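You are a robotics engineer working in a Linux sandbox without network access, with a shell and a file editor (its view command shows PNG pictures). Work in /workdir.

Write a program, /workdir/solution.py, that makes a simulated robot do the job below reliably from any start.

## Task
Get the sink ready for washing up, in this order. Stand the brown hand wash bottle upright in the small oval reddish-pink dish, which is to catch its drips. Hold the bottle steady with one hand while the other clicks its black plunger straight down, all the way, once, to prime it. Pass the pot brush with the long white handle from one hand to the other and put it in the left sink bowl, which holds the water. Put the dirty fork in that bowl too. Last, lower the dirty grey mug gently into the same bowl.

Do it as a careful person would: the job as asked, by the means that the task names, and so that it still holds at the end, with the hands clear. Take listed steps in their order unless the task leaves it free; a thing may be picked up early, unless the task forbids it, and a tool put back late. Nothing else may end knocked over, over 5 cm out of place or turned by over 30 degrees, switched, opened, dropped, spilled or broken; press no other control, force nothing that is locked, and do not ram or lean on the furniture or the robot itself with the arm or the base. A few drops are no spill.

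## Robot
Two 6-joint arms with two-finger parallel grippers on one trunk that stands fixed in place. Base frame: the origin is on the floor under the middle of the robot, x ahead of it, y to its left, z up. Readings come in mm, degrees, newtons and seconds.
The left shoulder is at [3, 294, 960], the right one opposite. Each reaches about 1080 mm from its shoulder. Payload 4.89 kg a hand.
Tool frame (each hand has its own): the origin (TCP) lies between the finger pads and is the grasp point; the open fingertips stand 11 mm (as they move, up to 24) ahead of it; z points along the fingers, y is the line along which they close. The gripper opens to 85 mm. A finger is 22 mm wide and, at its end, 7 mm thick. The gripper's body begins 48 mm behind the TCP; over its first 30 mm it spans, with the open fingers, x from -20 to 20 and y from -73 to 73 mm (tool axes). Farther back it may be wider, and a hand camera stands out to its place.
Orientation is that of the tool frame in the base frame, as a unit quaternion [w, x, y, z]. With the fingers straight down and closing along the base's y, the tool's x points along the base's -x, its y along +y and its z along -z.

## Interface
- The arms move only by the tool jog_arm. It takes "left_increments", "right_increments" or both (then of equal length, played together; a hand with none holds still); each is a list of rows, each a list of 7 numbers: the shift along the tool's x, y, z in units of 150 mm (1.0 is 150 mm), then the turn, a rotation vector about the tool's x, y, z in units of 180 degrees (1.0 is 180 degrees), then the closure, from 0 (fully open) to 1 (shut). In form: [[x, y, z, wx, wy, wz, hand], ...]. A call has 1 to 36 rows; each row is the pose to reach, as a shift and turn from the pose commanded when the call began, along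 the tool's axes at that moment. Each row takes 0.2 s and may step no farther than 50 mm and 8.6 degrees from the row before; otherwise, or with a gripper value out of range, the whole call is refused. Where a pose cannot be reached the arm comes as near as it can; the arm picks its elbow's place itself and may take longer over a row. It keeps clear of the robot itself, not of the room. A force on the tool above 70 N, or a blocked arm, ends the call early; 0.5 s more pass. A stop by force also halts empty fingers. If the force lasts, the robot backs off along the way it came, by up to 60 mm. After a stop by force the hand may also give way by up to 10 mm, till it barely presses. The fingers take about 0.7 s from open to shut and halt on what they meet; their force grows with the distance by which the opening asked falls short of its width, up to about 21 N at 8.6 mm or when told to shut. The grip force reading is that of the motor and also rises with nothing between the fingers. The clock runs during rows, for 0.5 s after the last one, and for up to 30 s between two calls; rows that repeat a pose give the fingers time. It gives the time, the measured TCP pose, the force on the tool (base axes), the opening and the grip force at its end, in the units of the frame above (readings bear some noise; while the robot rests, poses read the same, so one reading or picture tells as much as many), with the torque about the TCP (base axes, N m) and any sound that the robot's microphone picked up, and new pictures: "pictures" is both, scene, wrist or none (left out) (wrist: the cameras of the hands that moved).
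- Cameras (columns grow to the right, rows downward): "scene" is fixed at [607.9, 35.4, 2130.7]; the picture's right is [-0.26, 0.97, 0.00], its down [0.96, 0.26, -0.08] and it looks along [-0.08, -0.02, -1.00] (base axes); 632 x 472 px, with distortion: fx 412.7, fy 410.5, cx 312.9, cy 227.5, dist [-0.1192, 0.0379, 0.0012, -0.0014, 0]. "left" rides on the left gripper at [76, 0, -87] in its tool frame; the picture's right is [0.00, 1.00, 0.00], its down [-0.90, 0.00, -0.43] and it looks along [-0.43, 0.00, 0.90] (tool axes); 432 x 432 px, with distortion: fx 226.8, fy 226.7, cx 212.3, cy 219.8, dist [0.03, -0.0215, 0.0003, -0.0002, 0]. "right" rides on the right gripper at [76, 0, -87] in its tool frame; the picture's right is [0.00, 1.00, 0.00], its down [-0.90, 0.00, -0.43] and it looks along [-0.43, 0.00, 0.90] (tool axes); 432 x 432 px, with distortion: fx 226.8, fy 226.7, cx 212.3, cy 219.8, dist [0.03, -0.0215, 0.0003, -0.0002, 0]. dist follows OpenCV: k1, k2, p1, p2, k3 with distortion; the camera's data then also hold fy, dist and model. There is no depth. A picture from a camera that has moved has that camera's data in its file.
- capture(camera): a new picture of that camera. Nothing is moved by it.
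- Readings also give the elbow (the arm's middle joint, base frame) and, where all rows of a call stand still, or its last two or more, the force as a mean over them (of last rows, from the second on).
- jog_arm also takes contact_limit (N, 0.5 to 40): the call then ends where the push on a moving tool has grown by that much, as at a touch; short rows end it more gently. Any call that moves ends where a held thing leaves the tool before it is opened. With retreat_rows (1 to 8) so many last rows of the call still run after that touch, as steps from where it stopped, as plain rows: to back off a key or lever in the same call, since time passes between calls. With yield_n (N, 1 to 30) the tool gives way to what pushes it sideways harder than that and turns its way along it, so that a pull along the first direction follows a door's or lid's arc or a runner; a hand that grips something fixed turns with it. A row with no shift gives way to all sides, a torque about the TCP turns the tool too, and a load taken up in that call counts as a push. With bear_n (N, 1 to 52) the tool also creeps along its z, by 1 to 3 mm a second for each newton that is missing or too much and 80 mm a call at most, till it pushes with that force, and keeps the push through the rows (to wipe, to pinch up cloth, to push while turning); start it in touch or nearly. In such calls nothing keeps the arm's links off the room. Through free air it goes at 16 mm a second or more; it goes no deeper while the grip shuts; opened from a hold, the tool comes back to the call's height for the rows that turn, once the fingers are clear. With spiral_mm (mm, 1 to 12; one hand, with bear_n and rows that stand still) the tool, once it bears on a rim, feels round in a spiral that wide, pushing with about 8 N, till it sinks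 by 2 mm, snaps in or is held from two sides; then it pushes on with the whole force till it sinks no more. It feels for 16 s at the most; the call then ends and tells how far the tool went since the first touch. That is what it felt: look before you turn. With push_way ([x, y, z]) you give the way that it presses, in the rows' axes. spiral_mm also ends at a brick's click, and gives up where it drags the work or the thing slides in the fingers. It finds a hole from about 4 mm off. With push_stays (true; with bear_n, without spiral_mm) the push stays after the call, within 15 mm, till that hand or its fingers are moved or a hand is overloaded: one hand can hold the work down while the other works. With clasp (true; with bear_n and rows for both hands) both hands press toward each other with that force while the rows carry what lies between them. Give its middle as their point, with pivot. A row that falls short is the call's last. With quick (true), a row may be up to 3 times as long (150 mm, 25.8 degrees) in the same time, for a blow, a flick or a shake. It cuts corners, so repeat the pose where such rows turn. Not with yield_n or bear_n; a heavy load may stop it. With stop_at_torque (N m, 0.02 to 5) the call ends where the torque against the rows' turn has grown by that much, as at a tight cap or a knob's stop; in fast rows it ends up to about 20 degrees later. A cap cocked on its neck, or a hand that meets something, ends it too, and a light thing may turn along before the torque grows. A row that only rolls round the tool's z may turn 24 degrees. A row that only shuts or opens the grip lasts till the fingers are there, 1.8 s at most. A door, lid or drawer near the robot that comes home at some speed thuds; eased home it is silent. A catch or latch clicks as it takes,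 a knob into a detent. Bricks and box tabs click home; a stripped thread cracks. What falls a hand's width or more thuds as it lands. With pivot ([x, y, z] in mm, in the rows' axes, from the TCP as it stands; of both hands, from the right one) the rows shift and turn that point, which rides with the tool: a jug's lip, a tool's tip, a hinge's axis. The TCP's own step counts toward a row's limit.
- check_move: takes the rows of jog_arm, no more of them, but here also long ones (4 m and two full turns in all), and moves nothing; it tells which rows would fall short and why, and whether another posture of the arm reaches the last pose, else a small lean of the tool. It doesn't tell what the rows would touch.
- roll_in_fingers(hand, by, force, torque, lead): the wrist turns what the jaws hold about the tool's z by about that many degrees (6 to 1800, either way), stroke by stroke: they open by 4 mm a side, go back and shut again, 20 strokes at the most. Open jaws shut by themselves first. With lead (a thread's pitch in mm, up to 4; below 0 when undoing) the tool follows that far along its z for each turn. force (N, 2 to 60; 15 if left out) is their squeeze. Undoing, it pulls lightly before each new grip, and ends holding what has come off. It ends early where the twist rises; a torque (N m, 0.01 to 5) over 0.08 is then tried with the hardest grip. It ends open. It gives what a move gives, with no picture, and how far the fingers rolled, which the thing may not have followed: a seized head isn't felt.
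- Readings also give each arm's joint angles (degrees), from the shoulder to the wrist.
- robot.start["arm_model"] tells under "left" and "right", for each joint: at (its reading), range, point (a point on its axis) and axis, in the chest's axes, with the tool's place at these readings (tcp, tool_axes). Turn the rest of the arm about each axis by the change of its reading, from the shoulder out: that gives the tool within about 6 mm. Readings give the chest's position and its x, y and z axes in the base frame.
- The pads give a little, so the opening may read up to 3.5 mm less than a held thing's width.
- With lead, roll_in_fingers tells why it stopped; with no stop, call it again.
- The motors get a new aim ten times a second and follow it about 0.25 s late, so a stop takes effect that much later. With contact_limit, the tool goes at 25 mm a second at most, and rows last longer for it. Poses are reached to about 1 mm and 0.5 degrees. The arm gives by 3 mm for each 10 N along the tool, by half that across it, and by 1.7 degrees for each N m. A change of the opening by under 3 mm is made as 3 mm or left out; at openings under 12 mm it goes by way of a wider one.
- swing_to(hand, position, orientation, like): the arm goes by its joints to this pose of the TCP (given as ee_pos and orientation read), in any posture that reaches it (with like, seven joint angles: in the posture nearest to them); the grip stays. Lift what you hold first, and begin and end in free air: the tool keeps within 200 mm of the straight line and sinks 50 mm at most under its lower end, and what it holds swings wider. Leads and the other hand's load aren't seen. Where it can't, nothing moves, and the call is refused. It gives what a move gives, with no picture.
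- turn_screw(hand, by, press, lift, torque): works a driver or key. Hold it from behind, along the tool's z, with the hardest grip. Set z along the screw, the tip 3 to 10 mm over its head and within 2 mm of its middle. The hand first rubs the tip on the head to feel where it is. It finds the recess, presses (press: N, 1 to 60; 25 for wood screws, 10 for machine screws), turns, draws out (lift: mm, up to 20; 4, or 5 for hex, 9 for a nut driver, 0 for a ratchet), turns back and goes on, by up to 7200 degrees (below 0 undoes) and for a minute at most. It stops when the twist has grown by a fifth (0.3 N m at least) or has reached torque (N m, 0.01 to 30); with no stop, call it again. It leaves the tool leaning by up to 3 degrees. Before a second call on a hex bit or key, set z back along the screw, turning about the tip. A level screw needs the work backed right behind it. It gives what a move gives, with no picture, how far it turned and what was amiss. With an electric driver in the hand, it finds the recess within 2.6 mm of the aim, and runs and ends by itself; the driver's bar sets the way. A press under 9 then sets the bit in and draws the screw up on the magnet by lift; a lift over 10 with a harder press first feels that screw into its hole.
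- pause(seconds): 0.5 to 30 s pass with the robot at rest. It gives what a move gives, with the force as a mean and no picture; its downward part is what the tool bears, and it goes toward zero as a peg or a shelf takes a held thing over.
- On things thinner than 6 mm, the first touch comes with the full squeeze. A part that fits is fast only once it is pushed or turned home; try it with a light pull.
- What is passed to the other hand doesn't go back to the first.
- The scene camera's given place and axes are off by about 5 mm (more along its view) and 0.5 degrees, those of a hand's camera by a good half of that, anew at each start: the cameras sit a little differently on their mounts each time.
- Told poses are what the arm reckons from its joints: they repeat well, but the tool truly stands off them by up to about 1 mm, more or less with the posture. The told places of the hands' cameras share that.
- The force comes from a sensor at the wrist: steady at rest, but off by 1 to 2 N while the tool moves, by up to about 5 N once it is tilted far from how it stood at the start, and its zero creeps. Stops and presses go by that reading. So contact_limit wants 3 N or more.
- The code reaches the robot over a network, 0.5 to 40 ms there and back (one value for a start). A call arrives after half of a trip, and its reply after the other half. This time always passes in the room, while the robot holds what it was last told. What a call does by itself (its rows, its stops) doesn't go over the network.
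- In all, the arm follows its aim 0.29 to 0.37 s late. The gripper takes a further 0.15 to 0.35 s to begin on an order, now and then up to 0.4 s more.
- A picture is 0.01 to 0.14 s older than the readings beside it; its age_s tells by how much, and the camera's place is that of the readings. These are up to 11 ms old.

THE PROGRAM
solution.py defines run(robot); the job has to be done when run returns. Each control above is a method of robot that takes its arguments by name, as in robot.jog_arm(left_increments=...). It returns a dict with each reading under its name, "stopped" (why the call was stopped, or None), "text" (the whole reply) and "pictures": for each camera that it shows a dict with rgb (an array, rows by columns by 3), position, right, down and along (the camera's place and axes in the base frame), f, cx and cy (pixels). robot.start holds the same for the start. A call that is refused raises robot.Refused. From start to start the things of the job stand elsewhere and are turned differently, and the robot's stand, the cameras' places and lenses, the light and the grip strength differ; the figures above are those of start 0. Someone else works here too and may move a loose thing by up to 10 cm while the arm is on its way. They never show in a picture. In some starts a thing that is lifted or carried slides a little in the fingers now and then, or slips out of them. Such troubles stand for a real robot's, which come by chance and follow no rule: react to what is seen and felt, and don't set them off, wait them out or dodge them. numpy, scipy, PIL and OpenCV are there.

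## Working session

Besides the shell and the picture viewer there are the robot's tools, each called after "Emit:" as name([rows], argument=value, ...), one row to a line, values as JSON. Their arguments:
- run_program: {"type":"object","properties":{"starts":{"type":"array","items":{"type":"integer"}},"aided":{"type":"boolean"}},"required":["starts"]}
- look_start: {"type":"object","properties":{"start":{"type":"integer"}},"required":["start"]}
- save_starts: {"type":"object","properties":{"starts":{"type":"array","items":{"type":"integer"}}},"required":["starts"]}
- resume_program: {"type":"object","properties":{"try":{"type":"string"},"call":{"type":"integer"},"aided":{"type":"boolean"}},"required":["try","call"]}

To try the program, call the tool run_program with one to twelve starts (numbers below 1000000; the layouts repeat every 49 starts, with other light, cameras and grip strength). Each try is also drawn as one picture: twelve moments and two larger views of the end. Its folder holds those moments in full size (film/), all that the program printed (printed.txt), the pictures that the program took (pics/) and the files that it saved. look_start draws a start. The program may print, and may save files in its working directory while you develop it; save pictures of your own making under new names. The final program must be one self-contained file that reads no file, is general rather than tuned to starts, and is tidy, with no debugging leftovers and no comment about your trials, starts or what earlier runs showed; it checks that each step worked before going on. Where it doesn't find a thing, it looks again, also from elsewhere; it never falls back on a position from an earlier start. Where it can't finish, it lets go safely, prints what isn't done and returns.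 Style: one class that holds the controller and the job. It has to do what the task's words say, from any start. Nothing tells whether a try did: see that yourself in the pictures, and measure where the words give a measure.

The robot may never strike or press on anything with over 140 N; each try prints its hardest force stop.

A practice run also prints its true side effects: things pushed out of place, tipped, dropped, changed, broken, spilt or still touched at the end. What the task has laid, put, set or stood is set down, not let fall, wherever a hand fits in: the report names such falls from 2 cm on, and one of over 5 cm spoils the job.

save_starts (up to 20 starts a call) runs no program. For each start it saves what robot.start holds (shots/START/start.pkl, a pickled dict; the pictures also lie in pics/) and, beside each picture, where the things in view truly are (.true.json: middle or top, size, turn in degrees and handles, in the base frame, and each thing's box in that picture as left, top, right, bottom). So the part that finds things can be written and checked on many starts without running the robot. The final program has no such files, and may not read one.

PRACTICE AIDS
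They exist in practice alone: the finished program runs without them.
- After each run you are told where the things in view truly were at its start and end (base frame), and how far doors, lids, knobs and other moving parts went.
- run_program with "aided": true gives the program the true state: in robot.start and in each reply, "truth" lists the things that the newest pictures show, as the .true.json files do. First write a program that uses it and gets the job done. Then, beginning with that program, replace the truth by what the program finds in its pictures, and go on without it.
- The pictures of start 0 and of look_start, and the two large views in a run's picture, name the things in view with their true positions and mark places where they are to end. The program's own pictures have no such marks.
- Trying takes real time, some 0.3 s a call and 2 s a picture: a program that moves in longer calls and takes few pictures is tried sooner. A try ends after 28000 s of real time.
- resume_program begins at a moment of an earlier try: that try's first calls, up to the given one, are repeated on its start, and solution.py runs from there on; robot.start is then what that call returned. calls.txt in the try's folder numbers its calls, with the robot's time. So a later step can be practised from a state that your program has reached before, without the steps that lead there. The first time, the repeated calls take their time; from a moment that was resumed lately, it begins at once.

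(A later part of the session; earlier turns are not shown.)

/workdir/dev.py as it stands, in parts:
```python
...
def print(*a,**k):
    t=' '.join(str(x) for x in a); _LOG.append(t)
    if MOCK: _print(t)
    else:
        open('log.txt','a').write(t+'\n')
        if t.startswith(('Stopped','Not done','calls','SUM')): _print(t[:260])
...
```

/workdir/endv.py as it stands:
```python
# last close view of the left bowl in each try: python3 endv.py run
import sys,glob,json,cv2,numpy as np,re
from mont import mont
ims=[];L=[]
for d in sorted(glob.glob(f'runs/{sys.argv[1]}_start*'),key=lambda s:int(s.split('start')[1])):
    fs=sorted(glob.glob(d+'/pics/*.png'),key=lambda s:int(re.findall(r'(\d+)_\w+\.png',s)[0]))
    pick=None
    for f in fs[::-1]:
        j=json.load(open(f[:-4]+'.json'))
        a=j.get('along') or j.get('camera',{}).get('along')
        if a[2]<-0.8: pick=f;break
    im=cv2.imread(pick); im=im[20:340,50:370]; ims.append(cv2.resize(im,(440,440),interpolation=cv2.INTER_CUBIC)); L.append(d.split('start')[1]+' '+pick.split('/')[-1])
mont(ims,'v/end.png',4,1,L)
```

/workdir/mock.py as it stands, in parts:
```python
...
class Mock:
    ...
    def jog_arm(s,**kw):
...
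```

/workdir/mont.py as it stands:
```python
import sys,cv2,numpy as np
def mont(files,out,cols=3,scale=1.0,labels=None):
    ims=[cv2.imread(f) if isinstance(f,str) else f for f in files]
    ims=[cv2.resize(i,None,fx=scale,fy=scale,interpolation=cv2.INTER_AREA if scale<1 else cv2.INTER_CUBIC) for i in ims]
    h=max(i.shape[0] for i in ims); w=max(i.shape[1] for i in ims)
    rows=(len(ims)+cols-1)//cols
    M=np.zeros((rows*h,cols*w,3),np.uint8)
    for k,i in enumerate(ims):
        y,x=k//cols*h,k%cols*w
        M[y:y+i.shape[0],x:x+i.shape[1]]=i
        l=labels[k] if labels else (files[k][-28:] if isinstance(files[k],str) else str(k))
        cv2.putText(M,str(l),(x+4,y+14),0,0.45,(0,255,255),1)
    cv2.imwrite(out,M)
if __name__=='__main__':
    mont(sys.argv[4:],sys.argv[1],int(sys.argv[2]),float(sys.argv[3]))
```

Emit:
run_program(starts=[220,221,222,223,224,225,226,227,228,229,230,231])

```text
start 220: the program ran to its end; ended at 404 s after 149 calls; force stops 0; side effects: none; picture: runs/087_start220/film.png
truly, at the start (base frame, mm): hand wash bottle middle [911.0, 69.0, 1007.0], turned -23.0 degrees; trinket dish middle [397.0, 299.0, 919.0], turned 31.0 degrees; black hand wash pump middle [910.0, 66.0, 1122.0], slid to -0.0 (shut 0.0, open 12.0); pot brush middle [639.0, -572.0, 770.0], turned 12.0 degrees; left sink bowl top [638.0, -95.0, 751.0], turned -90.0 degrees; dirty fork middle [350.0, -350.0, 921.0], turned -90.0 degrees; dirty mug middle [389.0, 475.0, 957.0], turned -162.0 degrees
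truly, at the end (base frame, mm): hand wash bottle middle [398.0, 303.0, 1007.0], turned 33.0 degrees; trinket dish middle [397.0, 299.0, 919.0], turned 31.0 degrees; black hand wash pump middle [399.0, 300.0, 1122.0], slid to -0.0 (shut 0.0, open 12.0); pot brush middle [655.0, -24.0, 804.0], turned 34.0 degrees; left sink bowl top [638.0, -95.0, 751.0], turned -90.0 degrees; dirty mug middle [563.0, -173.0, 798.0], turned 131.0 degrees; vinegar jug cap middle [526.0, -919.0, 1219.0], turned -89.0 degrees; big plastic cup middle [376.0, -928.0, 1052.0], turned -45.0 degrees; big plastic cup middle [376.0, -928.0, 1032.0], turned -113.0 degrees; big plastic cup middle [376.0, -928.0, 1012.0], turned -90.0 degrees; cleaning vinegar jug middle [522.0, -941.0, 1067.0], turned -89.0 degrees; pull-down spray head middle [680.0, -453.0, 1108.0], slid to -0.0 (shut 0.0, open 60.0)
truly, parts that move: black hand wash pump slides from 0 (shut) to 12 (open) mm: -0 at the start, -0 to 12 on the way, -0 at the end; pull-down spray head slides from 0 (shut) to 60 (open) mm: -0 at the start, -0 to -0 on the way, -0 at the end; utensil drawer slides from 0 (shut) to 400 (open) mm: 0 at the start, 0 to 0 on the way, 0 at the end; grey hand soap pump slides from 0 (shut) to 12 (open) mm: -0 at the start, -0 to -0 on the way, -0 at the end; tap spout turns from 0 (shut) to -75 (open) degrees: 0 at the start, 0 to 0 on the way, 0 at the end; soap dispenser pump slides from 0 (shut) to 14 (open) mm: -0 at the start, -0 to -0 on the way, -0 at the end; tap lever turns from 0 (shut) to 40 (open) degrees: 0 at the start, 0 to 0 on the way, 0 at the end; tap heat collar turns from 0 (shut) to 60 (open) degrees: 0 at the start, 0 to 0 on the way, 0 at the end
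Done: stand the bottle in the dish
Done: prime the pump
Done: pass the brush into the left bowl
Done: put the fork into the left bowl
Done: lower the mug into the left bowl
Done: see that the bottle still stands in the dish

start 221: the program ran to its end; ended at 415 s after 146 calls; force stops 0; side effects: none; picture: runs/087_start221/film.png
truly, at the start (base frame, mm): hand wash bottle middle [954.0, 159.0, 1007.0], turned 14.0 degrees; trinket dish middle [427.0, 320.0, 919.0], turned -112.0 degrees; black hand wash pump middle [955.0, 157.0, 1122.0], slid to -0.0 (shut 0.0, open 12.0); pot brush middle [689.0, -522.0, 770.0], turned 12.0 degrees; left sink bowl top [688.0, -45.0, 751.0], turned -90.0 degrees; dirty fork middle [415.0, -229.0, 921.0], turned -85.0 degrees; dirty mug middle [437.0, 525.0, 957.0], turned -100.0 degrees
truly, at the end (base frame, mm): hand wash bottle middle [423.0, 320.0, 1007.0], turned 68.0 degrees; trinket dish middle [427.0, 320.0, 919.0], turned -112.0 degrees; black hand wash pump middle [425.0, 319.0, 1122.0], slid to -0.0 (shut 0.0, open 12.0); pot brush middle [704.0, 31.0, 804.0], turned 34.0 degrees; left sink bowl top [688.0, -45.0, 751.0], turned -90.0 degrees; dirty mug middle [618.0, -113.0, 798.0], turned 118.0 degrees; vinegar jug cap middle [576.0, -869.0, 1219.0], turned -89.0 degrees; big plastic cup middle [426.0, -878.0, 1052.0], turned -45.0 degrees; big plastic cup middle [426.0, -878.0, 1032.0], turned -113.0 degrees; big plastic cup middle [426.0, -878.0, 1012.0], turned -90.0 degrees; cleaning vinegar jug middle [572.0, -891.0, 1067.0], turned -89.0 degrees
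truly, parts that move: black hand wash pump slides from 0 (shut) to 12 (open) mm: -0 at the start, -0 to 12 on the way, -0 at the end; utensil drawer slides from 0 (shut) to 400 (open) mm: 0 at the start, 0 to 0 on the way, 0 at the end; grey hand soap pump slides from 0 (shut) to 12 (open) mm: -0 at the start, -0 to -0 on the way, -0 at the end; pull-down spray head slides from 0 (shut) to 60 (open) mm: -0 at the start, -0 to -0 on the way, -0 at the end; tap spout turns from 0 (shut) to -75 (open) degrees: 0 at the start, 0 to 0 on the way, 0 at the end; soap dispenser pump slides from 0 (shut) to 14 (open) mm: -0 at the start, -0 to -0 on the way, -0 at the end
Done: stand the bottle in the dish
Done: prime the pump
Done: pass the brush into the left bowl
Done: put the fork into the left bowl
Done: lower the mug into the left bowl
Done: see that the bottle still stands in the dish

start 222: the program ran to its end; ended at 416 s after 146 calls; force stops 0; side effects: none; picture: runs/087_start222/film.png
truly, at the start (base frame, mm): hand wash bottle middle [945.0, 96.0, 1007.0], turned 5.0 degrees; trinket dish middle [437.0, 273.0, 919.0], turned 38.0 degrees; black hand wash pump middle [945.0, 93.0, 1122.0], slid to -0.0 (shut 0.0, open 12.0); pot brush middle [689.0, -572.0, 770.0], turned 12.0 degrees; left sink bowl top [688.0, -95.0, 751.0], turned -90.0 degrees; dirty fork middle [394.0, -493.0, 921.0], turned 106.0 degrees; dirty mug middle [478.0, 653.0, 957.0], turned 28.0 degrees
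truly, at the end (base frame, mm): hand wash bottle middle [438.0, 273.0, 1007.0], turned 49.0 degrees; trinket dish middle [437.0, 273.0, 919.0], turned 39.0 degrees; black hand wash pump middle [440.0, 271.0, 1122.0], slid to -0.0 (shut 0.0, open 12.0); pot brush middle [702.0, -47.0, 804.0], turned 33.0 degrees; left sink bowl top [688.0, -95.0, 751.0], turned -90.0 degrees; dirty mug middle [635.0, -183.0, 798.0], turned 13.0 degrees; big plastic cup middle [426.0, -928.0, 1052.0], turned -45.0 degrees; big plastic cup middle [426.0, -928.0, 1032.0], turned -113.0 degrees; big plastic cup middle [426.0, -928.0, 1012.0], turned -90.0 degrees; cleaning vinegar jug middle [572.0, -941.0, 1067.0], turned -89.0 degrees
truly, parts that move: black hand wash pump slides from 0 (shut) to 12 (open) mm: -0 at the start, -0 to 12 on the way, -0 at the end; utensil drawer slides from 0 (shut) to 400 (open) mm: 0 at the start, 0 to 0 on the way, 0 at the end; grey hand soap pump slides from 0 (shut) to 12 (open) mm: -0 at the start, -0 to -0 on the way, -0 at the end; tap spout turns from 0 (shut) to -75 (open) degrees: 0 at the start, 0 to 0 on the way, 0 at the end; pull-down spray head slides from 0 (shut) to 60 (open) mm: -0 at the start, -0 to -0 on the way, -0 at the end; soap dispenser pump slides from 0 (shut) to 14 (open) mm: -0 at the start, -0 to -0 on the way, -0 at the end; tap heat collar turns from 0 (shut) to 60 (open) degrees: 0 at the start, 0 to 0 on the way, 0 at the end; tap lever turns from 0 (shut) to 40 (open) degrees: 0 at the start, 0 to 0 on the way, 0 at the end
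Done: stand the bottle in the dish
Done: prime the pump
Done: pass the brush into the left bowl
Done: put the fork into the left bowl
Done: lower the mug into the left bowl
Done: see that the bottle still stands in the dish

start 223: the program ran to its end; ended at 401 s after 147 calls; force stops 0; side effects: none; picture: runs/087_start223/film.png
truly, at the start (base frame, mm): hand wash bottle middle [954.0, 29.0, 1007.0], turned 48.0 degrees; trinket dish middle [444.0, 205.0, 919.0], turned 20.0 degrees; black hand wash pump middle [956.0, 27.0, 1122.0], slid to -0.0 (shut 0.0, open 12.0); pot brush middle [689.0, -622.0, 770.0], turned 12.0 degrees; left sink bowl top [688.0, -145.0, 751.0], turned -90.0 degrees; dirty fork middle [392.0, -491.0, 921.0], turned -68.0 degrees; dirty mug middle [413.0, 391.0, 957.0], turned 84.0 degrees
truly, at the end (base frame, mm): hand wash bottle middle [442.0, 206.0, 1007.0], turned 43.0 degrees; trinket dish middle [444.0, 205.0, 919.0], turned 20.0 degrees; black hand wash pump middle [444.0, 204.0, 1122.0], slid to -0.0 (shut 0.0, open 12.0); pot brush middle [707.0, -69.0, 804.0], turned 33.0 degrees; left sink bowl top [688.0, -145.0, 751.0], turned -90.0 degrees; dirty mug middle [640.0, -209.0, 797.0], turned -1.0 degrees; big plastic cup middle [426.0, -978.0, 1052.0], turned -45.0 degrees; big plastic cup middle [426.0, -978.0, 1032.0], turned -113.0 degrees; big plastic cup middle [426.0, -978.0, 1012.0], turned -90.0 degrees
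truly, parts that move: black hand wash pump slides from 0 (shut) to 12 (open) mm: -0 at the start, -0 to 12 on the way, -0 at the end; utensil drawer slides from 0 (shut) to 400 (open) mm: 0 at the start, 0 to 0 on the way, 0 at the end; grey hand soap pump slides from 0 (shut) to 12 (open) mm: -0 at the start, -0 to -0 on the way, -0 at the end; pull-down spray head slides from 0 (shut) to 60 (open) mm: -0 at the start, -0 to -0 on the way, -0 at the end; tap spout turns from 0 (shut) to -75 (open) degrees: 0 at the start, 0 to 0 on the way, 0 at the end; soap dispenser pump slides from 0 (shut) to 14 (open) mm: -0 at the start, -0 to -0 on the way, -0 at the end; tap lever turns from 0 (shut) to 40 (open) degrees: 0 at the start, 0 to 0 on the way, 0 at the end; tap heat collar turns from 0 (shut) to 60 (open) degrees: 0 at the start, 0 to 0 on the way, 0 at the end
Done: stand the bottle in the dish
Done: prime the pump
Done: pass the brush into the left bowl
Done: put the fork into the left bowl
Done: lower the mug into the left bowl
Done: see that the bottle still stands in the dish

start 224: the program ran to its end; ended at 423 s after 147 calls; force stops 0; side effects: none; picture: runs/087_start224/film.png
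truly, at the start (base frame, mm): hand wash bottle middle [917.0, 118.0, 1007.0], turned 167.0 degrees; trinket dish middle [389.0, 498.0, 919.0], turned 156.0 degrees; black hand wash pump middle [918.0, 120.0, 1122.0], slid to -0.0 (shut 0.0, open 12.0); pot brush middle [639.0, -522.0, 770.0], turned 12.0 degrees; left sink bowl top [638.0, -45.0, 751.0], turned -90.0 degrees; dirty fork middle [339.0, -464.0, 921.0], turned -101.0 degrees; dirty mug middle [361.0, 689.0, 957.0], turned 145.0 degrees
truly, at the end (base frame, mm): hand wash bottle middle [380.0, 504.0, 1007.0], turned -134.0 degrees; trinket dish middle [389.0, 498.0, 919.0], turned 156.0 degrees; black hand wash pump middle [378.0, 506.0, 1122.0], slid to -0.0 (shut 0.0, open 12.0); pot brush middle [655.0, 29.0, 804.0], turned 34.0 degrees; left sink bowl top [638.0, -45.0, 751.0], turned -90.0 degrees; dirty mug middle [566.0, -116.0, 798.0], turned 121.0 degrees; vinegar jug cap middle [526.0, -869.0, 1219.0], turned -89.0 degrees; big plastic cup middle [376.0, -878.0, 1052.0], turned -45.0 degrees; big plastic cup middle [376.0, -878.0, 1032.0], turned -113.0 degrees; big plastic cup middle [376.0, -878.0, 1012.0], turned -90.0 degrees; cleaning vinegar jug middle [522.0, -891.0, 1067.0], turned -89.0 degrees
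truly, parts that move: black hand wash pump slides from 0 (shut) to 12 (open) mm: -0 at the start, -0 to 12 on the way, -0 at the end; utensil drawer slides from 0 (shut) to 400 (open) mm: 0 at the start, 0 to 0 on the way, 0 at the end; grey hand soap pump slides from 0 (shut) to 12 (open) mm: -0 at the start, -0 to -0 on the way, -0 at the end; pull-down spray head slides from 0 (shut) to 60 (open) mm: -0 at the start, -0 to -0 on the way, -0 at the end; tap spout turns from 0 (shut) to -75 (open) degrees: 0 at the start, 0 to 0 on the way, 0 at the end; tap lever turns from 0 (shut) to 40 (open) degrees: 0 at the start, 0 to 0 on the way, 0 at the end; tap heat collar turns from 0 (shut) to 60 (open) degrees: 0 at the start, 0 to 0 on the way, 0 at the end; soap dispenser pump slides from 0 (shut) to 14 (open) mm: -0 at the start, -0 to -0 on the way, -0 at the end
Done: stand the bottle in the dish
Done: prime the pump
Done: pass the brush into the left bowl
Done: put the fork into the left bowl
Done: lower the mug into the left bowl
Done: see that the bottle still stands in the dish

start 225: the program ran to its end; ended at 402 s after 143 calls; force stops 0; side effects: none; picture: runs/087_start225/film.png
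truly, at the start (base frame, mm): hand wash bottle middle [922.0, 87.0, 1007.0], turned -75.0 degrees; trinket dish middle [394.0, 174.0, 919.0], turned 81.0 degrees; black hand wash pump middle [920.0, 86.0, 1122.0], slid to -0.0 (shut 0.0, open 12.0); pot brush middle [689.0, -572.0, 770.0], turned 12.0 degrees; left sink bowl top [688.0, -95.0, 751.0], turned -90.0 degrees; dirty fork middle [401.0, -220.0, 921.0], turned 93.0 degrees; dirty mug middle [426.0, 369.0, 957.0], turned -125.0 degrees
truly, at the end (base frame, mm): hand wash bottle middle [390.0, 174.0, 1007.0], turned 39.0 degrees; trinket dish middle [394.0, 174.0, 919.0], turned 81.0 degrees; black hand wash pump middle [392.0, 172.0, 1122.0], slid to -0.0 (shut 0.0, open 12.0); pot brush middle [686.0, -4.0, 804.0], turned 6.0 degrees; left sink bowl top [688.0, -95.0, 751.0], turned -90.0 degrees; dirty mug middle [610.0, -176.0, 798.0], turned -124.0 degrees; big plastic cup middle [426.0, -928.0, 1052.0], turned -45.0 degrees; big plastic cup middle [426.0, -928.0, 1032.0], turned -113.0 degrees; big plastic cup middle [426.0, -928.0, 1012.0], turned -90.0 degrees; cleaning vinegar jug middle [572.0, -941.0, 1067.0], turned -89.0 degrees
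truly, parts that move: black hand wash pump slides from 0 (shut) to 12 (open) mm: -0 at the start, -0 to 12 on the way, -0 at the end; utensil drawer slides from 0 (shut) to 400 (open) mm: 0 at the start, 0 to 0 on the way, 0 at the end; grey hand soap pump slides from 0 (shut) to 12 (open) mm: -0 at the start, -0 to -0 on the way, -0 at the end; pull-down spray head slides from 0 (shut) to 60 (open) mm: -0 at the start, -0 to -0 on the way, -0 at the end; tap spout turns from 0 (shut) to -75 (open) degrees: 0 at the start, 0 to 0 on the way, 0 at the end; soap dispenser pump slides from 0 (shut) to 14 (open) mm: -0 at the start, -0 to -0 on the way, -0 at the end; tap lever turns from 0 (shut) to 40 (open) degrees: 0 at the start, 0 to 0 on the way, 0 at the end; tap heat collar turns from 0 (shut) to 60 (open) degrees: 0 at the start, 0 to 0 on the way, 0 at the end
Done: stand the bottle in the dish
Done: prime the pump
Done: pass the brush into the left bowl
Done: put the fork into the left bowl
Done: lower the mug into the left bowl
Done: see that the bottle still stands in the dish

start 226: the program ran to its end; ended at 408 s after 144 calls; force stops 0; side effects: none; picture: runs/087_start226/film.png
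truly, at the start (base frame, mm): hand wash bottle middle [876.0, 108.0, 1007.0], turned 8.0 degrees; trinket dish middle [382.0, 305.0, 919.0], turned -130.0 degrees; black hand wash pump middle [876.0, 105.0, 1122.0], slid to -0.0 (shut 0.0, open 12.0); pot brush middle [639.0, -572.0, 770.0], turned 12.0 degrees; left sink bowl top [638.0, -95.0, 751.0], turned -90.0 degrees; dirty fork middle [332.0, -454.0, 921.0], turned 104.0 degrees; dirty mug middle [453.0, 595.0, 957.0], turned -160.0 degrees
truly, at the end (base frame, mm): hand wash bottle middle [383.0, 307.0, 1007.0], turned 56.0 degrees; trinket dish middle [382.0, 305.0, 919.0], turned -130.0 degrees; black hand wash pump middle [385.0, 306.0, 1122.0], slid to -0.0 (shut 0.0, open 12.0); pot brush middle [652.0, -49.0, 804.0], turned 49.0 degrees; left sink bowl top [638.0, -95.0, 751.0], turned -90.0 degrees; dirty mug middle [583.0, -190.0, 798.0], turned -15.0 degrees; vinegar jug cap middle [526.0, -919.0, 1219.0], turned -89.0 degrees; big plastic cup middle [376.0, -928.0, 1052.0], turned -45.0 degrees; big plastic cup middle [376.0, -928.0, 1032.0], turned -113.0 degrees; big plastic cup middle [376.0, -928.0, 1012.0], turned -90.0 degrees; cleaning vinegar jug middle [522.0, -941.0, 1067.0], turned -89.0 degrees; pull-down spray head middle [680.0, -453.0, 1108.0], slid to -0.0 (shut 0.0, open 60.0)
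truly, parts that move: black hand wash pump slides from 0 (shut) to 12 (open) mm: -0 at the start, -0 to 12 on the way, -0 at the end; pull-down spray head slides from 0 (shut) to 60 (open) mm: -0 at the start, -0 to -0 on the way, -0 at the end; utensil drawer slides from 0 (shut) to 400 (open) mm: 0 at the start, 0 to 0 on the way, 0 at the end; grey hand soap pump slides from 0 (shut) to 12 (open) mm: -0 at the start, -0 to -0 on the way, -0 at the end; tap spout turns from 0 (shut) to -75 (open) degrees: 0 at the start, 0 to 0 on the way, 0 at the end; soap dispenser pump slides from 0 (shut) to 14 (open) mm: -0 at the start, -0 to -0 on the way, -0 at the end; tap lever turns from 0 (shut) to 40 (open) degrees: 0 at the start, 0 to 0 on the way, 0 at the end; tap heat collar turns from 0 (shut) to 60 (open) degrees: 0 at the start, 0 to 0 on the way, 0 at the end
Done: stand the bottle in the dish
Done: prime the pump
Done: pass the brush into the left bowl
Done: put the fork into the left bowl
Done: lower the mug into the left bowl
Done: see that the bottle still stands in the dish

start 227: the program ran to its end; ended at 406 s after 145 calls; force stops 0; side effects: none; picture: runs/087_start227/film.png
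truly, at the start (base frame, mm): hand wash bottle middle [900.0, 18.0, 1007.0], turned -66.0 degrees; trinket dish middle [347.0, 220.0, 919.0], turned -86.0 degrees; black hand wash pump middle [898.0, 17.0, 1122.0], slid to -0.0 (shut 0.0, open 12.0); pot brush middle [639.0, -622.0, 770.0], turned 12.0 degrees; left sink bowl top [638.0, -145.0, 751.0], turned -90.0 degrees; dirty fork middle [324.0, -383.0, 921.0], turned -84.0 degrees; dirty mug middle [372.0, 581.0, 957.0], turned -172.0 degrees
truly, at the end (base frame, mm): hand wash bottle middle [345.0, 220.0, 1007.0], turned -51.0 degrees; trinket dish middle [347.0, 220.0, 919.0], turned -86.0 degrees; black hand wash pump middle [343.0, 218.0, 1122.0], slid to -0.0 (shut 0.0, open 12.0); pot brush middle [658.0, -74.0, 804.0], turned 34.0 degrees; left sink bowl top [638.0, -145.0, 751.0], turned -90.0 degrees; dirty mug middle [587.0, -221.0, 798.0], turned -33.0 degrees; pull-down spray head middle [680.0, -503.0, 1108.0], slid to -0.0 (shut 0.0, open 60.0); big plastic cup middle [376.0, -978.0, 1052.0], turned -45.0 degrees; big plastic cup middle [376.0, -978.0, 1032.0], turned -113.0 degrees; big plastic cup middle [376.0, -978.0, 1012.0], turned -90.0 degrees
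truly, parts that move: black hand wash pump slides from 0 (shut) to 12 (open) mm: -0 at the start, -0 to 12 on the way, -0 at the end; pull-down spray head slides from 0 (shut) to 60 (open) mm: -0 at the start, -0 to -0 on the way, -0 at the end; utensil drawer slides from 0 (shut) to 400 (open) mm: 0 at the start, 0 to 0 on the way, 0 at the end; grey hand soap pump slides from 0 (shut) to 12 (open) mm: -0 at the start, -0 to -0 on the way, -0 at the end; tap spout turns from 0 (shut) to -75 (open) degrees: 0 at the start, 0 to 0 on the way, 0 at the end; tap lever turns from 0 (shut) to 40 (open) degrees: 0 at the start, 0 to 0 on the way, 0 at the end; tap heat collar turns from 0 (shut) to 60 (open) degrees: 0 at the start, 0 to 0 on the way, 0 at the end; soap dispenser pump slides from 0 (shut) to 14 (open) mm: -0 at the start, -0 to -0 on the way, -0 at the end
Done: stand the bottle in the dish
Done: prime the pump
Done: pass the brush into the left bowl
Done: put the fork into the left bowl
Done: lower the mug into the left bowl
Done: see that the bottle still stands in the dish

start 228: the program ran to its end; ended at 414 s after 151 calls; force stops 0; side effects: none; picture: runs/087_start228/film.png
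truly, at the start (base frame, mm): hand wash bottle middle [865.0, 42.0, 1007.0], turned -9.0 degrees; trinket dish middle [355.0, 181.0, 919.0], turned 63.0 degrees; black hand wash pump middle [865.0, 39.0, 1122.0], slid to -0.0 (shut 0.0, open 12.0); pot brush middle [589.0, -622.0, 770.0], turned 12.0 degrees; left sink bowl top [588.0, -145.0, 751.0], turned -90.0 degrees; dirty fork middle [297.0, -326.0, 921.0], turned -77.0 degrees; dirty mug middle [308.0, 429.0, 957.0], turned -122.0 degrees; cutlery holder middle [664.0, 155.0, 995.0], turned -90.0 degrees
truly, at the end (base frame, mm): hand wash bottle middle [352.0, 182.0, 1007.0], turned 57.0 degrees; trinket dish middle [355.0, 181.0, 919.0], turned 63.0 degrees; black hand wash pump middle [354.0, 180.0, 1122.0], slid to -0.0 (shut 0.0, open 12.0); pot brush middle [607.0, -93.0, 804.0], turned 49.0 degrees; left sink bowl top [588.0, -145.0, 751.0], turned -90.0 degrees; dirty mug middle [540.0, -225.0, 798.0], turned 27.0 degrees; pull-down spray head middle [630.0, -503.0, 1108.0], slid to -0.0 (shut 0.0, open 60.0); tap spout middle [746.0, -398.0, 1314.0], turned to 0.0 degrees (shut 0.0, open -75.0)
truly, parts that move: black hand wash pump slides from 0 (shut) to 12 (open) mm: -0 at the start, -0 to 12 on the way, -0 at the end; pull-down spray head slides from 0 (shut) to 60 (open) mm: -0 at the start, -0 to -0 on the way, -0 at the end; tap spout turns from 0 (shut) to -75 (open) degrees: 0 at the start, 0 to 0 on the way, 0 at the end; utensil drawer slides from 0 (shut) to 400 (open) mm: 0 at the start, 0 to 0 on the way, 0 at the end; grey hand soap pump slides from 0 (shut) to 12 (open) mm: -0 at the start, -0 to -0 on the way, -0 at the end; tap lever turns from 0 (shut) to 40 (open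) degrees: 0 at the start, 0 to 0 on the way, 0 at the end; soap dispenser pump slides from 0 (shut) to 14 (open) mm: -0 at the start, -0 to -0 on the way, -0 at the end; tap heat collar turns from 0 (shut) to 60 (open) degrees: 0 at the start, 0 to 0 on the way, 0 at the end
Done: stand the bottle in the dish
Done: prime the pump
Done: pass the brush into the left bowl
Done: put the fork into the left bowl
Done: lower the mug into the left bowl
Done: see that the bottle still stands in the dish

start 229: the program ran to its end; ended at 412 s after 151 calls; force stops 0; side effects: none; picture: runs/087_start229/film.png
truly, at the start (base frame, mm): hand wash bottle middle [871.0, 42.0, 1007.0], turned -33.0 degrees; trinket dish middle [392.0, 204.0, 919.0], turned 63.0 degrees; black hand wash pump middle [870.0, 40.0, 1122.0], slid to -0.0 (shut 0.0, open 12.0); pot brush middle [639.0, -622.0, 770.0], turned 12.0 degrees; left sink bowl top [638.0, -145.0, 751.0], turned -90.0 degrees; dirty fork middle [356.0, -429.0, 921.0], turned -109.0 degrees; dirty mug middle [381.0, 486.0, 957.0], turned 141.0 degrees
truly, at the end (base frame, mm): hand wash bottle middle [386.0, 207.0, 1007.0], turned 8.0 degrees; trinket dish middle [389.0, 206.0, 919.0], turned 65.0 degrees; black hand wash pump middle [386.0, 205.0, 1122.0], slid to -0.0 (shut 0.0, open 12.0); pot brush middle [656.0, -96.0, 804.0], turned 49.0 degrees; left sink bowl top [638.0, -145.0, 751.0], turned -90.0 degrees; dirty mug middle [550.0, -110.0, 797.0], turned 95.0 degrees; vinegar jug cap middle [526.0, -969.0, 1219.0], turned -89.0 degrees; pull-down spray head middle [680.0, -503.0, 1108.0], slid to -0.0 (shut 0.0, open 60.0); big plastic cup middle [376.0, -978.0, 1052.0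], turned -45.0 degrees; big plastic cup middle [376.0, -978.0, 1032.0], turned -113.0 degrees; big plastic cup middle [376.0, -978.0, 1012.0], turned -90.0 degrees; cleaning vinegar jug middle [522.0, -991.0, 1067.0], turned -89.0 degrees
truly, parts that move: black hand wash pump slides from 0 (shut) to 12 (open) mm: -0 at the start, -0 to 12 on the way, -0 at the end; pull-down spray head slides from 0 (shut) to 60 (open) mm: -0 at the start, -0 to -0 on the way, -0 at the end; utensil drawer slides from 0 (shut) to 400 (open) mm: 0 at the start, 0 to 0 on the way, 0 at the end; grey hand soap pump slides from 0 (shut) to 12 (open) mm: -0 at the start, -0 to -0 on the way, -0 at the end; tap spout turns from 0 (shut) to -75 (open) degrees: 0 at the start, 0 to 0 on the way, 0 at the end; soap dispenser pump slides from 0 (shut) to 14 (open) mm: -0 at the start, -0 to -0 on the way, -0 at the end; tap lever turns from 0 (shut) to 40 (open) degrees: 0 at the start, 0 to 0 on the way, 0 at the end; tap heat collar turns from 0 (shut) to 60 (open) degrees: 0 at the start, 0 to 0 on the way, 0 at the end
Done: stand the bottle in the dish
Done: prime the pump
Done: pass the brush into the left bowl
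Done: put the fork into the left bowl
Done: lower the mug into the left bowl
Done: see that the bottle still stands in the dish

start 230: the program ran to its end; ended at 487 s after 168 calls; force stops 0; side effects: none; picture: runs/087_start230/film.png
truly, at the start (base frame, mm): hand wash bottle middle [891.0, 137.0, 1007.0], turned 13.0 degrees; trinket dish middle [392.0, 266.0, 919.0], turned -33.0 degrees; black hand wash pump middle [892.0, 134.0, 1122.0], slid to -0.0 (shut 0.0, open 12.0); pot brush middle [639.0, -522.0, 770.0], turned 12.0 degrees; left sink bowl top [638.0, -45.0, 751.0], turned -90.0 degrees; dirty fork middle [362.0, -230.0, 921.0], turned -102.0 degrees; dirty mug middle [460.0, 695.0, 957.0], turned 99.0 degrees
truly, at the end (base frame, mm): hand wash bottle middle [387.0, 273.0, 1007.0], turned 13.0 degrees; trinket dish middle [392.0, 266.0, 919.0], turned -33.0 degrees; black hand wash pump middle [387.0, 271.0, 1122.0], slid to -0.0 (shut 0.0, open 12.0); pot brush middle [622.0, 2.0, 804.0], turned 36.0 degrees; dirty mug middle [583.0, -141.0, 798.0], turned -35.0 degrees; vinegar jug cap middle [526.0, -869.0, 1219.0], turned -89.0 degrees; big plastic cup middle [376.0, -878.0, 1052.0], turned -45.0 degrees; big plastic cup middle [376.0, -878.0, 1032.0], turned -113.0 degrees; big plastic cup middle [376.0, -878.0, 1012.0], turned -90.0 degrees; cleaning vinegar jug middle [522.0, -891.0, 1067.0], turned -89.0 degrees
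truly, parts that move: black hand wash pump slides from 0 (shut) to 12 (open) mm: -0 at the start, -0 to 12 on the way, -0 at the end; grey hand soap pump slides from 0 (shut) to 12 (open) mm: -0 at the start, -0 to -0 on the way, -0 at the end; pull-down spray head slides from 0 (shut) to 60 (open) mm: -0 at the start, -0 to -0 on the way, -0 at the end; tap spout turns from 0 (shut) to -75 (open) degrees: 0 at the start, 0 to 0 on the way, 0 at the end; soap dispenser pump slides from 0 (shut) to 14 (open) mm: -0 at the start, -0 to -0 on the way, -0 at the end; tap lever turns from 0 (shut) to 40 (open) degrees: 0 at the start, 0 to 0 on the way, 0 at the end; tap heat collar turns from 0 (shut) to 60 (open) degrees: 0 at the start, 0 to 0 on the way, 0 at the end
Done: stand the bottle in the dish
Done: prime the pump
The brush has slipped from the right hand.
Done: pass the brush into the left bowl
Done: put the fork into the left bowl
Done: lower the mug into the left bowl
Done: see that the bottle still stands in the dish

start 231: the program ran to its end; ended at 412 s after 143 calls; force stops 0; side effects: none; picture: runs/087_start231/film.png
truly, at the start (base frame, mm): hand wash bottle middle [908.0, 139.0, 1007.0], turned -168.0 degrees; trinket dish middle [349.0, 215.0, 919.0], turned -78.0 degrees; black hand wash pump middle [908.0, 141.0, 1122.0], slid to -0.0 (shut 0.0, open 12.0); pot brush middle [639.0, -522.0, 770.0], turned 12.0 degrees; left sink bowl top [638.0, -45.0, 751.0], turned -90.0 degrees; dirty fork middle [350.0, -300.0, 921.0], turned -90.0 degrees; dirty mug middle [415.0, 473.0, 957.0], turned -97.0 degrees
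truly, at the end (base frame, mm): hand wash bottle middle [347.0, 216.0, 1007.0], turned -87.0 degrees; trinket dish middle [349.0, 215.0, 919.0], turned -78.0 degrees; black hand wash pump middle [345.0, 216.0, 1122.0], slid to -0.0 (shut 0.0, open 12.0); pot brush middle [610.0, 5.0, 804.0], turned 49.0 degrees; left sink bowl top [638.0, -45.0, 751.0], turned -90.0 degrees; dirty mug middle [579.0, -135.0, 798.0], turned -165.0 degrees; vinegar jug cap middle [526.0, -869.0, 1219.0], turned -89.0 degrees; big plastic cup middle [376.0, -878.0, 1052.0], turned -45.0 degrees; big plastic cup middle [376.0, -878.0, 1032.0], turned -113.0 degrees; big plastic cup middle [376.0, -878.0, 1012.0], turned -90.0 degrees; cleaning vinegar jug middle [522.0, -891.0, 1067.0], turned -89.0 degrees
truly, parts that move: black hand wash pump slides from 0 (shut) to 12 (open) mm: -0 at the start, -0 to 12 on the way, -0 at the end; grey hand soap pump slides from 0 (shut) to 12 (open) mm: -0 at the start, -0 to -0 on the way, -0 at the end; pull-down spray head slides from 0 (shut) to 60 (open) mm: -0 at the start, -0 to -0 on the way, -0 at the end; tap spout turns from 0 (shut) to -75 (open) degrees: 0 at the start, 0 to 0 on the way, 0 at the end; soap dispenser pump slides from 0 (shut) to 14 (open) mm: -0 at the start, -0 to -0 on the way, -0 at the end; tap lever turns from 0 (shut) to 40 (open) degrees: 0 at the start, 0 to 0 on the way, 0 at the end; tap heat collar turns from 0 (shut) to 60 (open) degrees: 0 at the start, 0 to 0 on the way, 0 at the end
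Done: stand the bottle in the dish
Done: prime the pump
Done: pass the brush into the left bowl
Done: put the fork into the left bowl
Done: lower the mug into the left bowl
Done: see that the bottle still stands in the dish
```

```bash
cd /workdir && python3 endv.py 087; cat dv.py; cat seq.py; python3 seq.py 087 2>&1 | tail -30
```

```text
# last picture(s) of each try (bottle in dish): python3 dv.py run
import sys,glob,json,cv2,numpy as np,re
from mont import mont
ims=[];L=[]
for d in sorted(glob.glob(f'runs/{sys.argv[1]}_start*'),key=lambda s:int(s.split('start')[1])):
    fs=sorted(glob.glob(d+'/pics/*.png'),key=lambda s:int(re.findall(r'(\d+)_\w+\.png',s)[0]))
    pick=fs[-1]
    im=cv2.imread(pick); im=im[40:340,66:366]; ims.append(cv2.resize(im,(400,400),interpolation=cv2.INTER_CUBIC)); L.append(d.split('start')[1]+' '+pick.split('/')[-1])
mont(ims,'v/dish.png',4,1,L)
# compact call pattern per try: runs of j (jog) and c (capture)
import sys,glob,itertools
for d in sorted(glob.glob(f'runs/{sys.argv[1]}_start*'),key=lambda s:int(s.split('start')[1])):
    k=[l.split()[3][0] for l in open(d+'/calls.txt') if len(l.split())>3 and l.split()[0].isdigit()]
    print(d.split('start')[1],''.join(('c'*n if a=='c' else str(n) if n<10 else f'({n})') for a,n in ((a,len(list(g))) for a,g in itertools.groupby(k))))
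220 ccc2c1c1c2c2c1c3c1c1c5ccc1ccc2ccc8cccc2c1c1c(11)c2c1c1c7cc(11)c2c2c1c1c8cc2c2c1c1c(10)ccc1cc1
221 ccc2c1c1c2c2c1c4c1c1c6ccc1ccc2ccc4cccc2c1c1c(11)c2c1c1c7cc(11)c2c2c1c1c8cc2c2c1c1c9ccc1cc1
222 ccc2c1c1c2c2c1c1c3c1c1c5ccc1ccc2ccc4cccc2c1c1c(11)c2c1c1c7cc(11)c2c2c1c1c8cc2c2c1c1c9ccc1cc1
223 ccc2c1c1c2c2c1c3c1c1c5ccc1ccc2ccc4cccc2c1c1c(10)c2c1c1c7cc(11)c2c2c1c1c8cc2c2c2c1c1c1c8ccc1cc1
224 ccc2c1c1c2c2c1c4c1c1c5ccc1ccc2ccc5cccc2c1c1c(11)c2c1c1c7cc(11)c2c2c1c1c8cc2c2c1c1c9ccc2cc1
225 ccc2c1c1c2c2c1c4c1c1c5ccc1ccc2ccc4cccc2c1c1c(10)c2c1c1c7cc(11)c2c2c1c1c8cc2c2c1c1c8ccc1cc1
226 ccc2c1c1c2c2c1c3c1c1c6ccc1ccc2ccc4cccc2c1c1c(10)c2c1c1c7cc(11)c2c2c1c1c8cc2c2c1c1c9ccc1cc1
227 ccc2c1c1c2c2c1c3c1c1c5ccc1ccc2ccc5cccc2c1c1c(11)c2c1c1c6cc(11)c2c2c1c1c8cc2c2c1c1c9ccc2cc1
228 ccc2c1c1c2c2c1c3c1c1c5ccc1ccc2ccc4cccc2c1c1c(11)c2c1c1c6cc(12)c3c2c1c1c8cc2c2c1c1c(14)ccc2cc1
229 ccc2c1c1c2c2c1c4c1c1c5ccc1ccc2ccc4cccc2c1c1c(11)c2c1c1c7cc(11)c2c2c1c1c8cc2c2c1c1c(14)ccc2cc1
230 ccc2c1c1c2c2c1c3c1c1c5ccc1ccc2ccc8cccc2c1c1c(11)c2c1c1c4c2c1c1c6cc(11)c2c2c1c2c1c1c1c8cc3c2c1c1c(10)ccc1cc1
231 ccc2c1c1c2c2c1c3c1c1c5ccc1ccc2ccc4cccc2c1c1c(10)c2c1c1c7cc(11)c2c2c1c1c8cc2c2c1c1c9ccc1cc1
```

View /workdir/v/end.png

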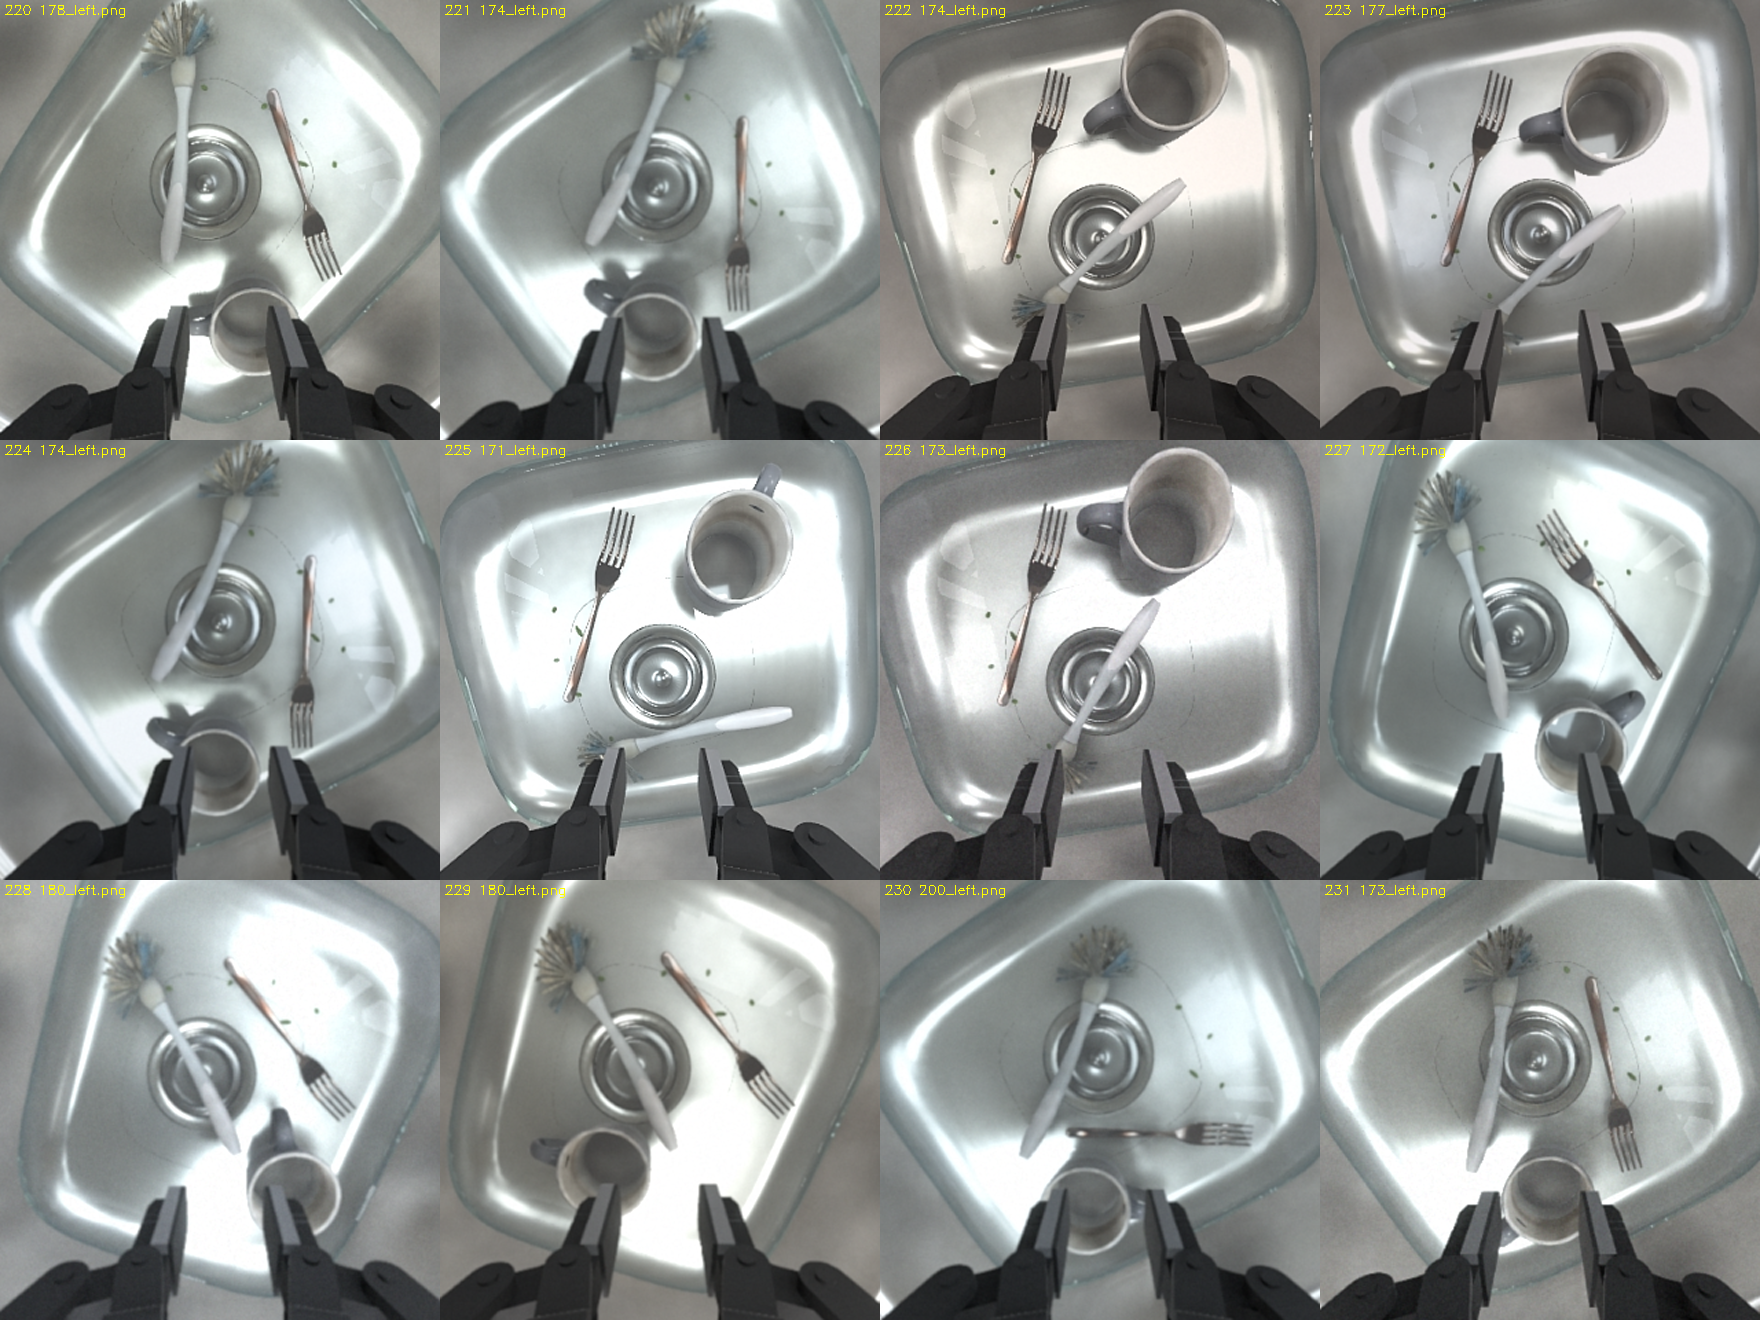

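```bash
cd /workdir; for r in 087_start224 087_start230 086_start216; do echo $r; sed -n 56,76p runs/$r/calls.txt | awk '{printf "%s:%s:%s ", $1,$2,substr($4,1,1)}'; echo; done
cat > probe10.py <<'EOF'
import json, numpy as np
from scipy.spatial.transform import Rotation
def state(robot, r, tag):
    for h in ('left','right'):
        R = Rotation.from_quat(np.roll(r[h+'_orientation'], -1)).as_matrix()
        if r[h+'_ee_pos'][2] < 1150 and abs(R[2,2]) < 0.6:
            print(tag, h, r[h+'_ee_pos'], 'F', r[h+'_contact_force'], 'M', r[h+'_moment'], 'w', r[h+'_width'], 'z', R[:,2].round(2), 'y', R[:,1].round(2))
    seen={}
    for cam in ('left','right','scene'):
        t = robot.capture(camera=cam).get('truth')
        for th in (t if isinstance(t,list) else t.get('things', [])):
            if 'hand wash b' in th['name'] or 'trinket' in th['name']: seen[th['name']]={a:th.get(a) for a in th if a in ('centre','tilt','yaw')}
    print('   ', seen)
def run(robot):
    r = robot.start
    state(robot, r, 'start')
    hand = [h for h in ('left','right') if 19 < r[h+'_width'] < 30]
    if not hand: return
    h = hand[0]
    c = 1 - 44/85
    r = robot.jog_arm(**{h+'_increments': [[0,0,0,0,0,0,c]]*2}); state(robot, r, 'opened')
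    r = robot.jog_arm(**{h+'_increments': [[0,0,-85/150*(i+1)/9,0,0,0,c] for i in range(9)]}); state(robot, r, 'backed')
EOF
cp probe10.py solution.py
```

```text
087_start224
56:141.1:c 57:144.8:j 58:144.8:c 59:148.0:j 60:148.0:c 61:150.1:j 62:151.9:j 63:155.5:j 64:157.9:j 65:164.7:j 66:167.2:j 67:170.6:j 68:172.1:j 69:174.6:j 70:185.2:j 71:190.3:j 72:190.3:c 73:215.2:j 74:219.4:j 75:219.4:c 76:223.7:j 
087_start230
56:118.8:j 57:126.0:j 58:126.0:c 59:129.4:j 60:129.4:c 61:132.8:j 62:132.8:c 63:134.5:j 64:136.6:j 65:141.4:j 66:143.9:j 67:150.5:j 68:152.9:j 69:157.8:j 70:159.2:j 71:161.6:j 72:171.2:j 73:175.8:j 74:175.8:c 75:204.4:j 76:208.5:j 
086_start216
56:117.1:j 57:117.1:c 58:120.3:j 59:120.3:c 60:122.2:j 61:124.5:j 62:127.5:j 63:129.9:j 64:136.5:j 65:139.1:j 66:142.1:j 67:143.5:j 68:145.9:j 69:157.1:j 70:162.5:j 71:162.5:c 72:186.3:j 73:191.0:j 74:191.0:c 75:195.4:j 76:195.4:c 
```

Emit:
resume_program(try="087_start224", call=67, aided=true)

```text
start 224: the program ran to its end; ended at 175 s after 11 calls; force stops 0; side effects: none; picture: runs/088_start224/film.png
truly, at the start (base frame, mm): hand wash bottle middle [917.0, 118.0, 1007.0], turned 167.0 degrees; trinket dish middle [389.0, 498.0, 919.0], turned 156.0 degrees; black hand wash pump middle [918.0, 120.0, 1122.0], slid to -0.0 (shut 0.0, open 12.0); pot brush middle [639.0, -522.0, 770.0], turned 12.0 degrees; left sink bowl top [638.0, -45.0, 751.0], turned -90.0 degrees; dirty fork middle [339.0, -464.0, 921.0], turned -101.0 degrees; dirty mug middle [361.0, 689.0, 957.0], turned 145.0 degrees
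truly, at the end (base frame, mm): hand wash bottle middle [380.0, 504.0, 1007.0], turned -134.0 degrees; trinket dish middle [389.0, 498.0, 919.0], turned 156.0 degrees; black hand wash pump middle [378.0, 506.0, 1122.0], slid to -0.0 (shut 0.0, open 12.0); pot brush middle [639.0, -522.0, 770.0], turned 12.0 degrees; left sink bowl top [638.0, -45.0, 751.0], turned -90.0 degrees; dirty fork middle [339.0, -464.0, 921.0], turned -101.0 degrees; dirty mug middle [407.0, 619.0, 957.0], turned 151.0 degrees; dish rack middle [705.0, 376.0, 1012.0], turned -90.0 degrees; utensil drawer middle [507.0, 477.0, 748.0], slid to 0.0 (shut 0.0, open 400.0); dish rack drip tray middle [705.0, 376.0, 918.0], turned -90.0 degrees; cutlery holder middle [714.0, 255.0, 995.0], turned -90.0 degrees
truly, parts that move: black hand wash pump slides from 0 (shut) to 12 (open) mm: -0 at the start, -0 to 12 on the way, -0 at the end; utensil drawer slides from 0 (shut) to 400 (open) mm: 0 at the start, 0 to 0 on the way, 0 at the end; grey hand soap pump slides from 0 (shut) to 12 (open) mm: -0 at the start, -0 to -0 on the way, -0 at the end; pull-down spray head slides from 0 (shut) to 60 (open) mm: -0 at the start, -0 to -0 on the way, -0 at the end; tap spout turns from 0 (shut) to -75 (open) degrees: 0 at the start, 0 to 0 on the way, 0 at the end; tap lever turns from 0 (shut) to 40 (open) degrees: 0 at the start, 0 to 0 on the way, 0 at the end; tap heat collar turns from 0 (shut) to 60 (open) degrees: 0 at the start, 0 to 0 on the way, 0 at the end
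start right [377.8, 496.3, 1083.1] F [-2.7, -2.3, 0.9] M [0.01, -0.27, -0.34] w 26.4 z [ 0.21  0.92 -0.34] y [-0.97  0.22  0.  ]
    {'hand wash bottle': {'centre': [380.0, 504.0, 1007.0], 'yaw': -134.0, 'tilt': 0}, 'trinket dish': {'centre': [389.0, 498.0, 919.0], 'yaw': 156.0, 'tilt': 0}}
opened right [377.8, 496.3, 1083.1] F [-2.7, -2.0, 1.0] M [-0.02, -0.2, -0.33] w 44.5 z [ 0.21  0.92 -0.34] y [-0.97  0.22  0.  ]
    {'hand wash bottle': {'centre': [380.0, 504.0, 1007.0], 'yaw': -134.0, 'tilt': 0}, 'trinket dish': {'centre': [389.0, 498.0, 919.0], 'yaw': 156.0, 'tilt': 0}}
backed right [360.5, 418.3, 1111.8] F [-2.5, -2.0, 0.6] M [0.03, -0.18, -0.32] w 44.5 z [ 0.21  0.92 -0.34] y [-0.97  0.22  0.  ]
    {'hand wash bottle': {'centre': [380.0, 504.0, 1007.0], 'yaw': -134.0, 'tilt': 0}, 'trinket dish': {'centre': [389.0, 498.0, 919.0], 'yaw': 156.0, 'tilt': 0}}
```

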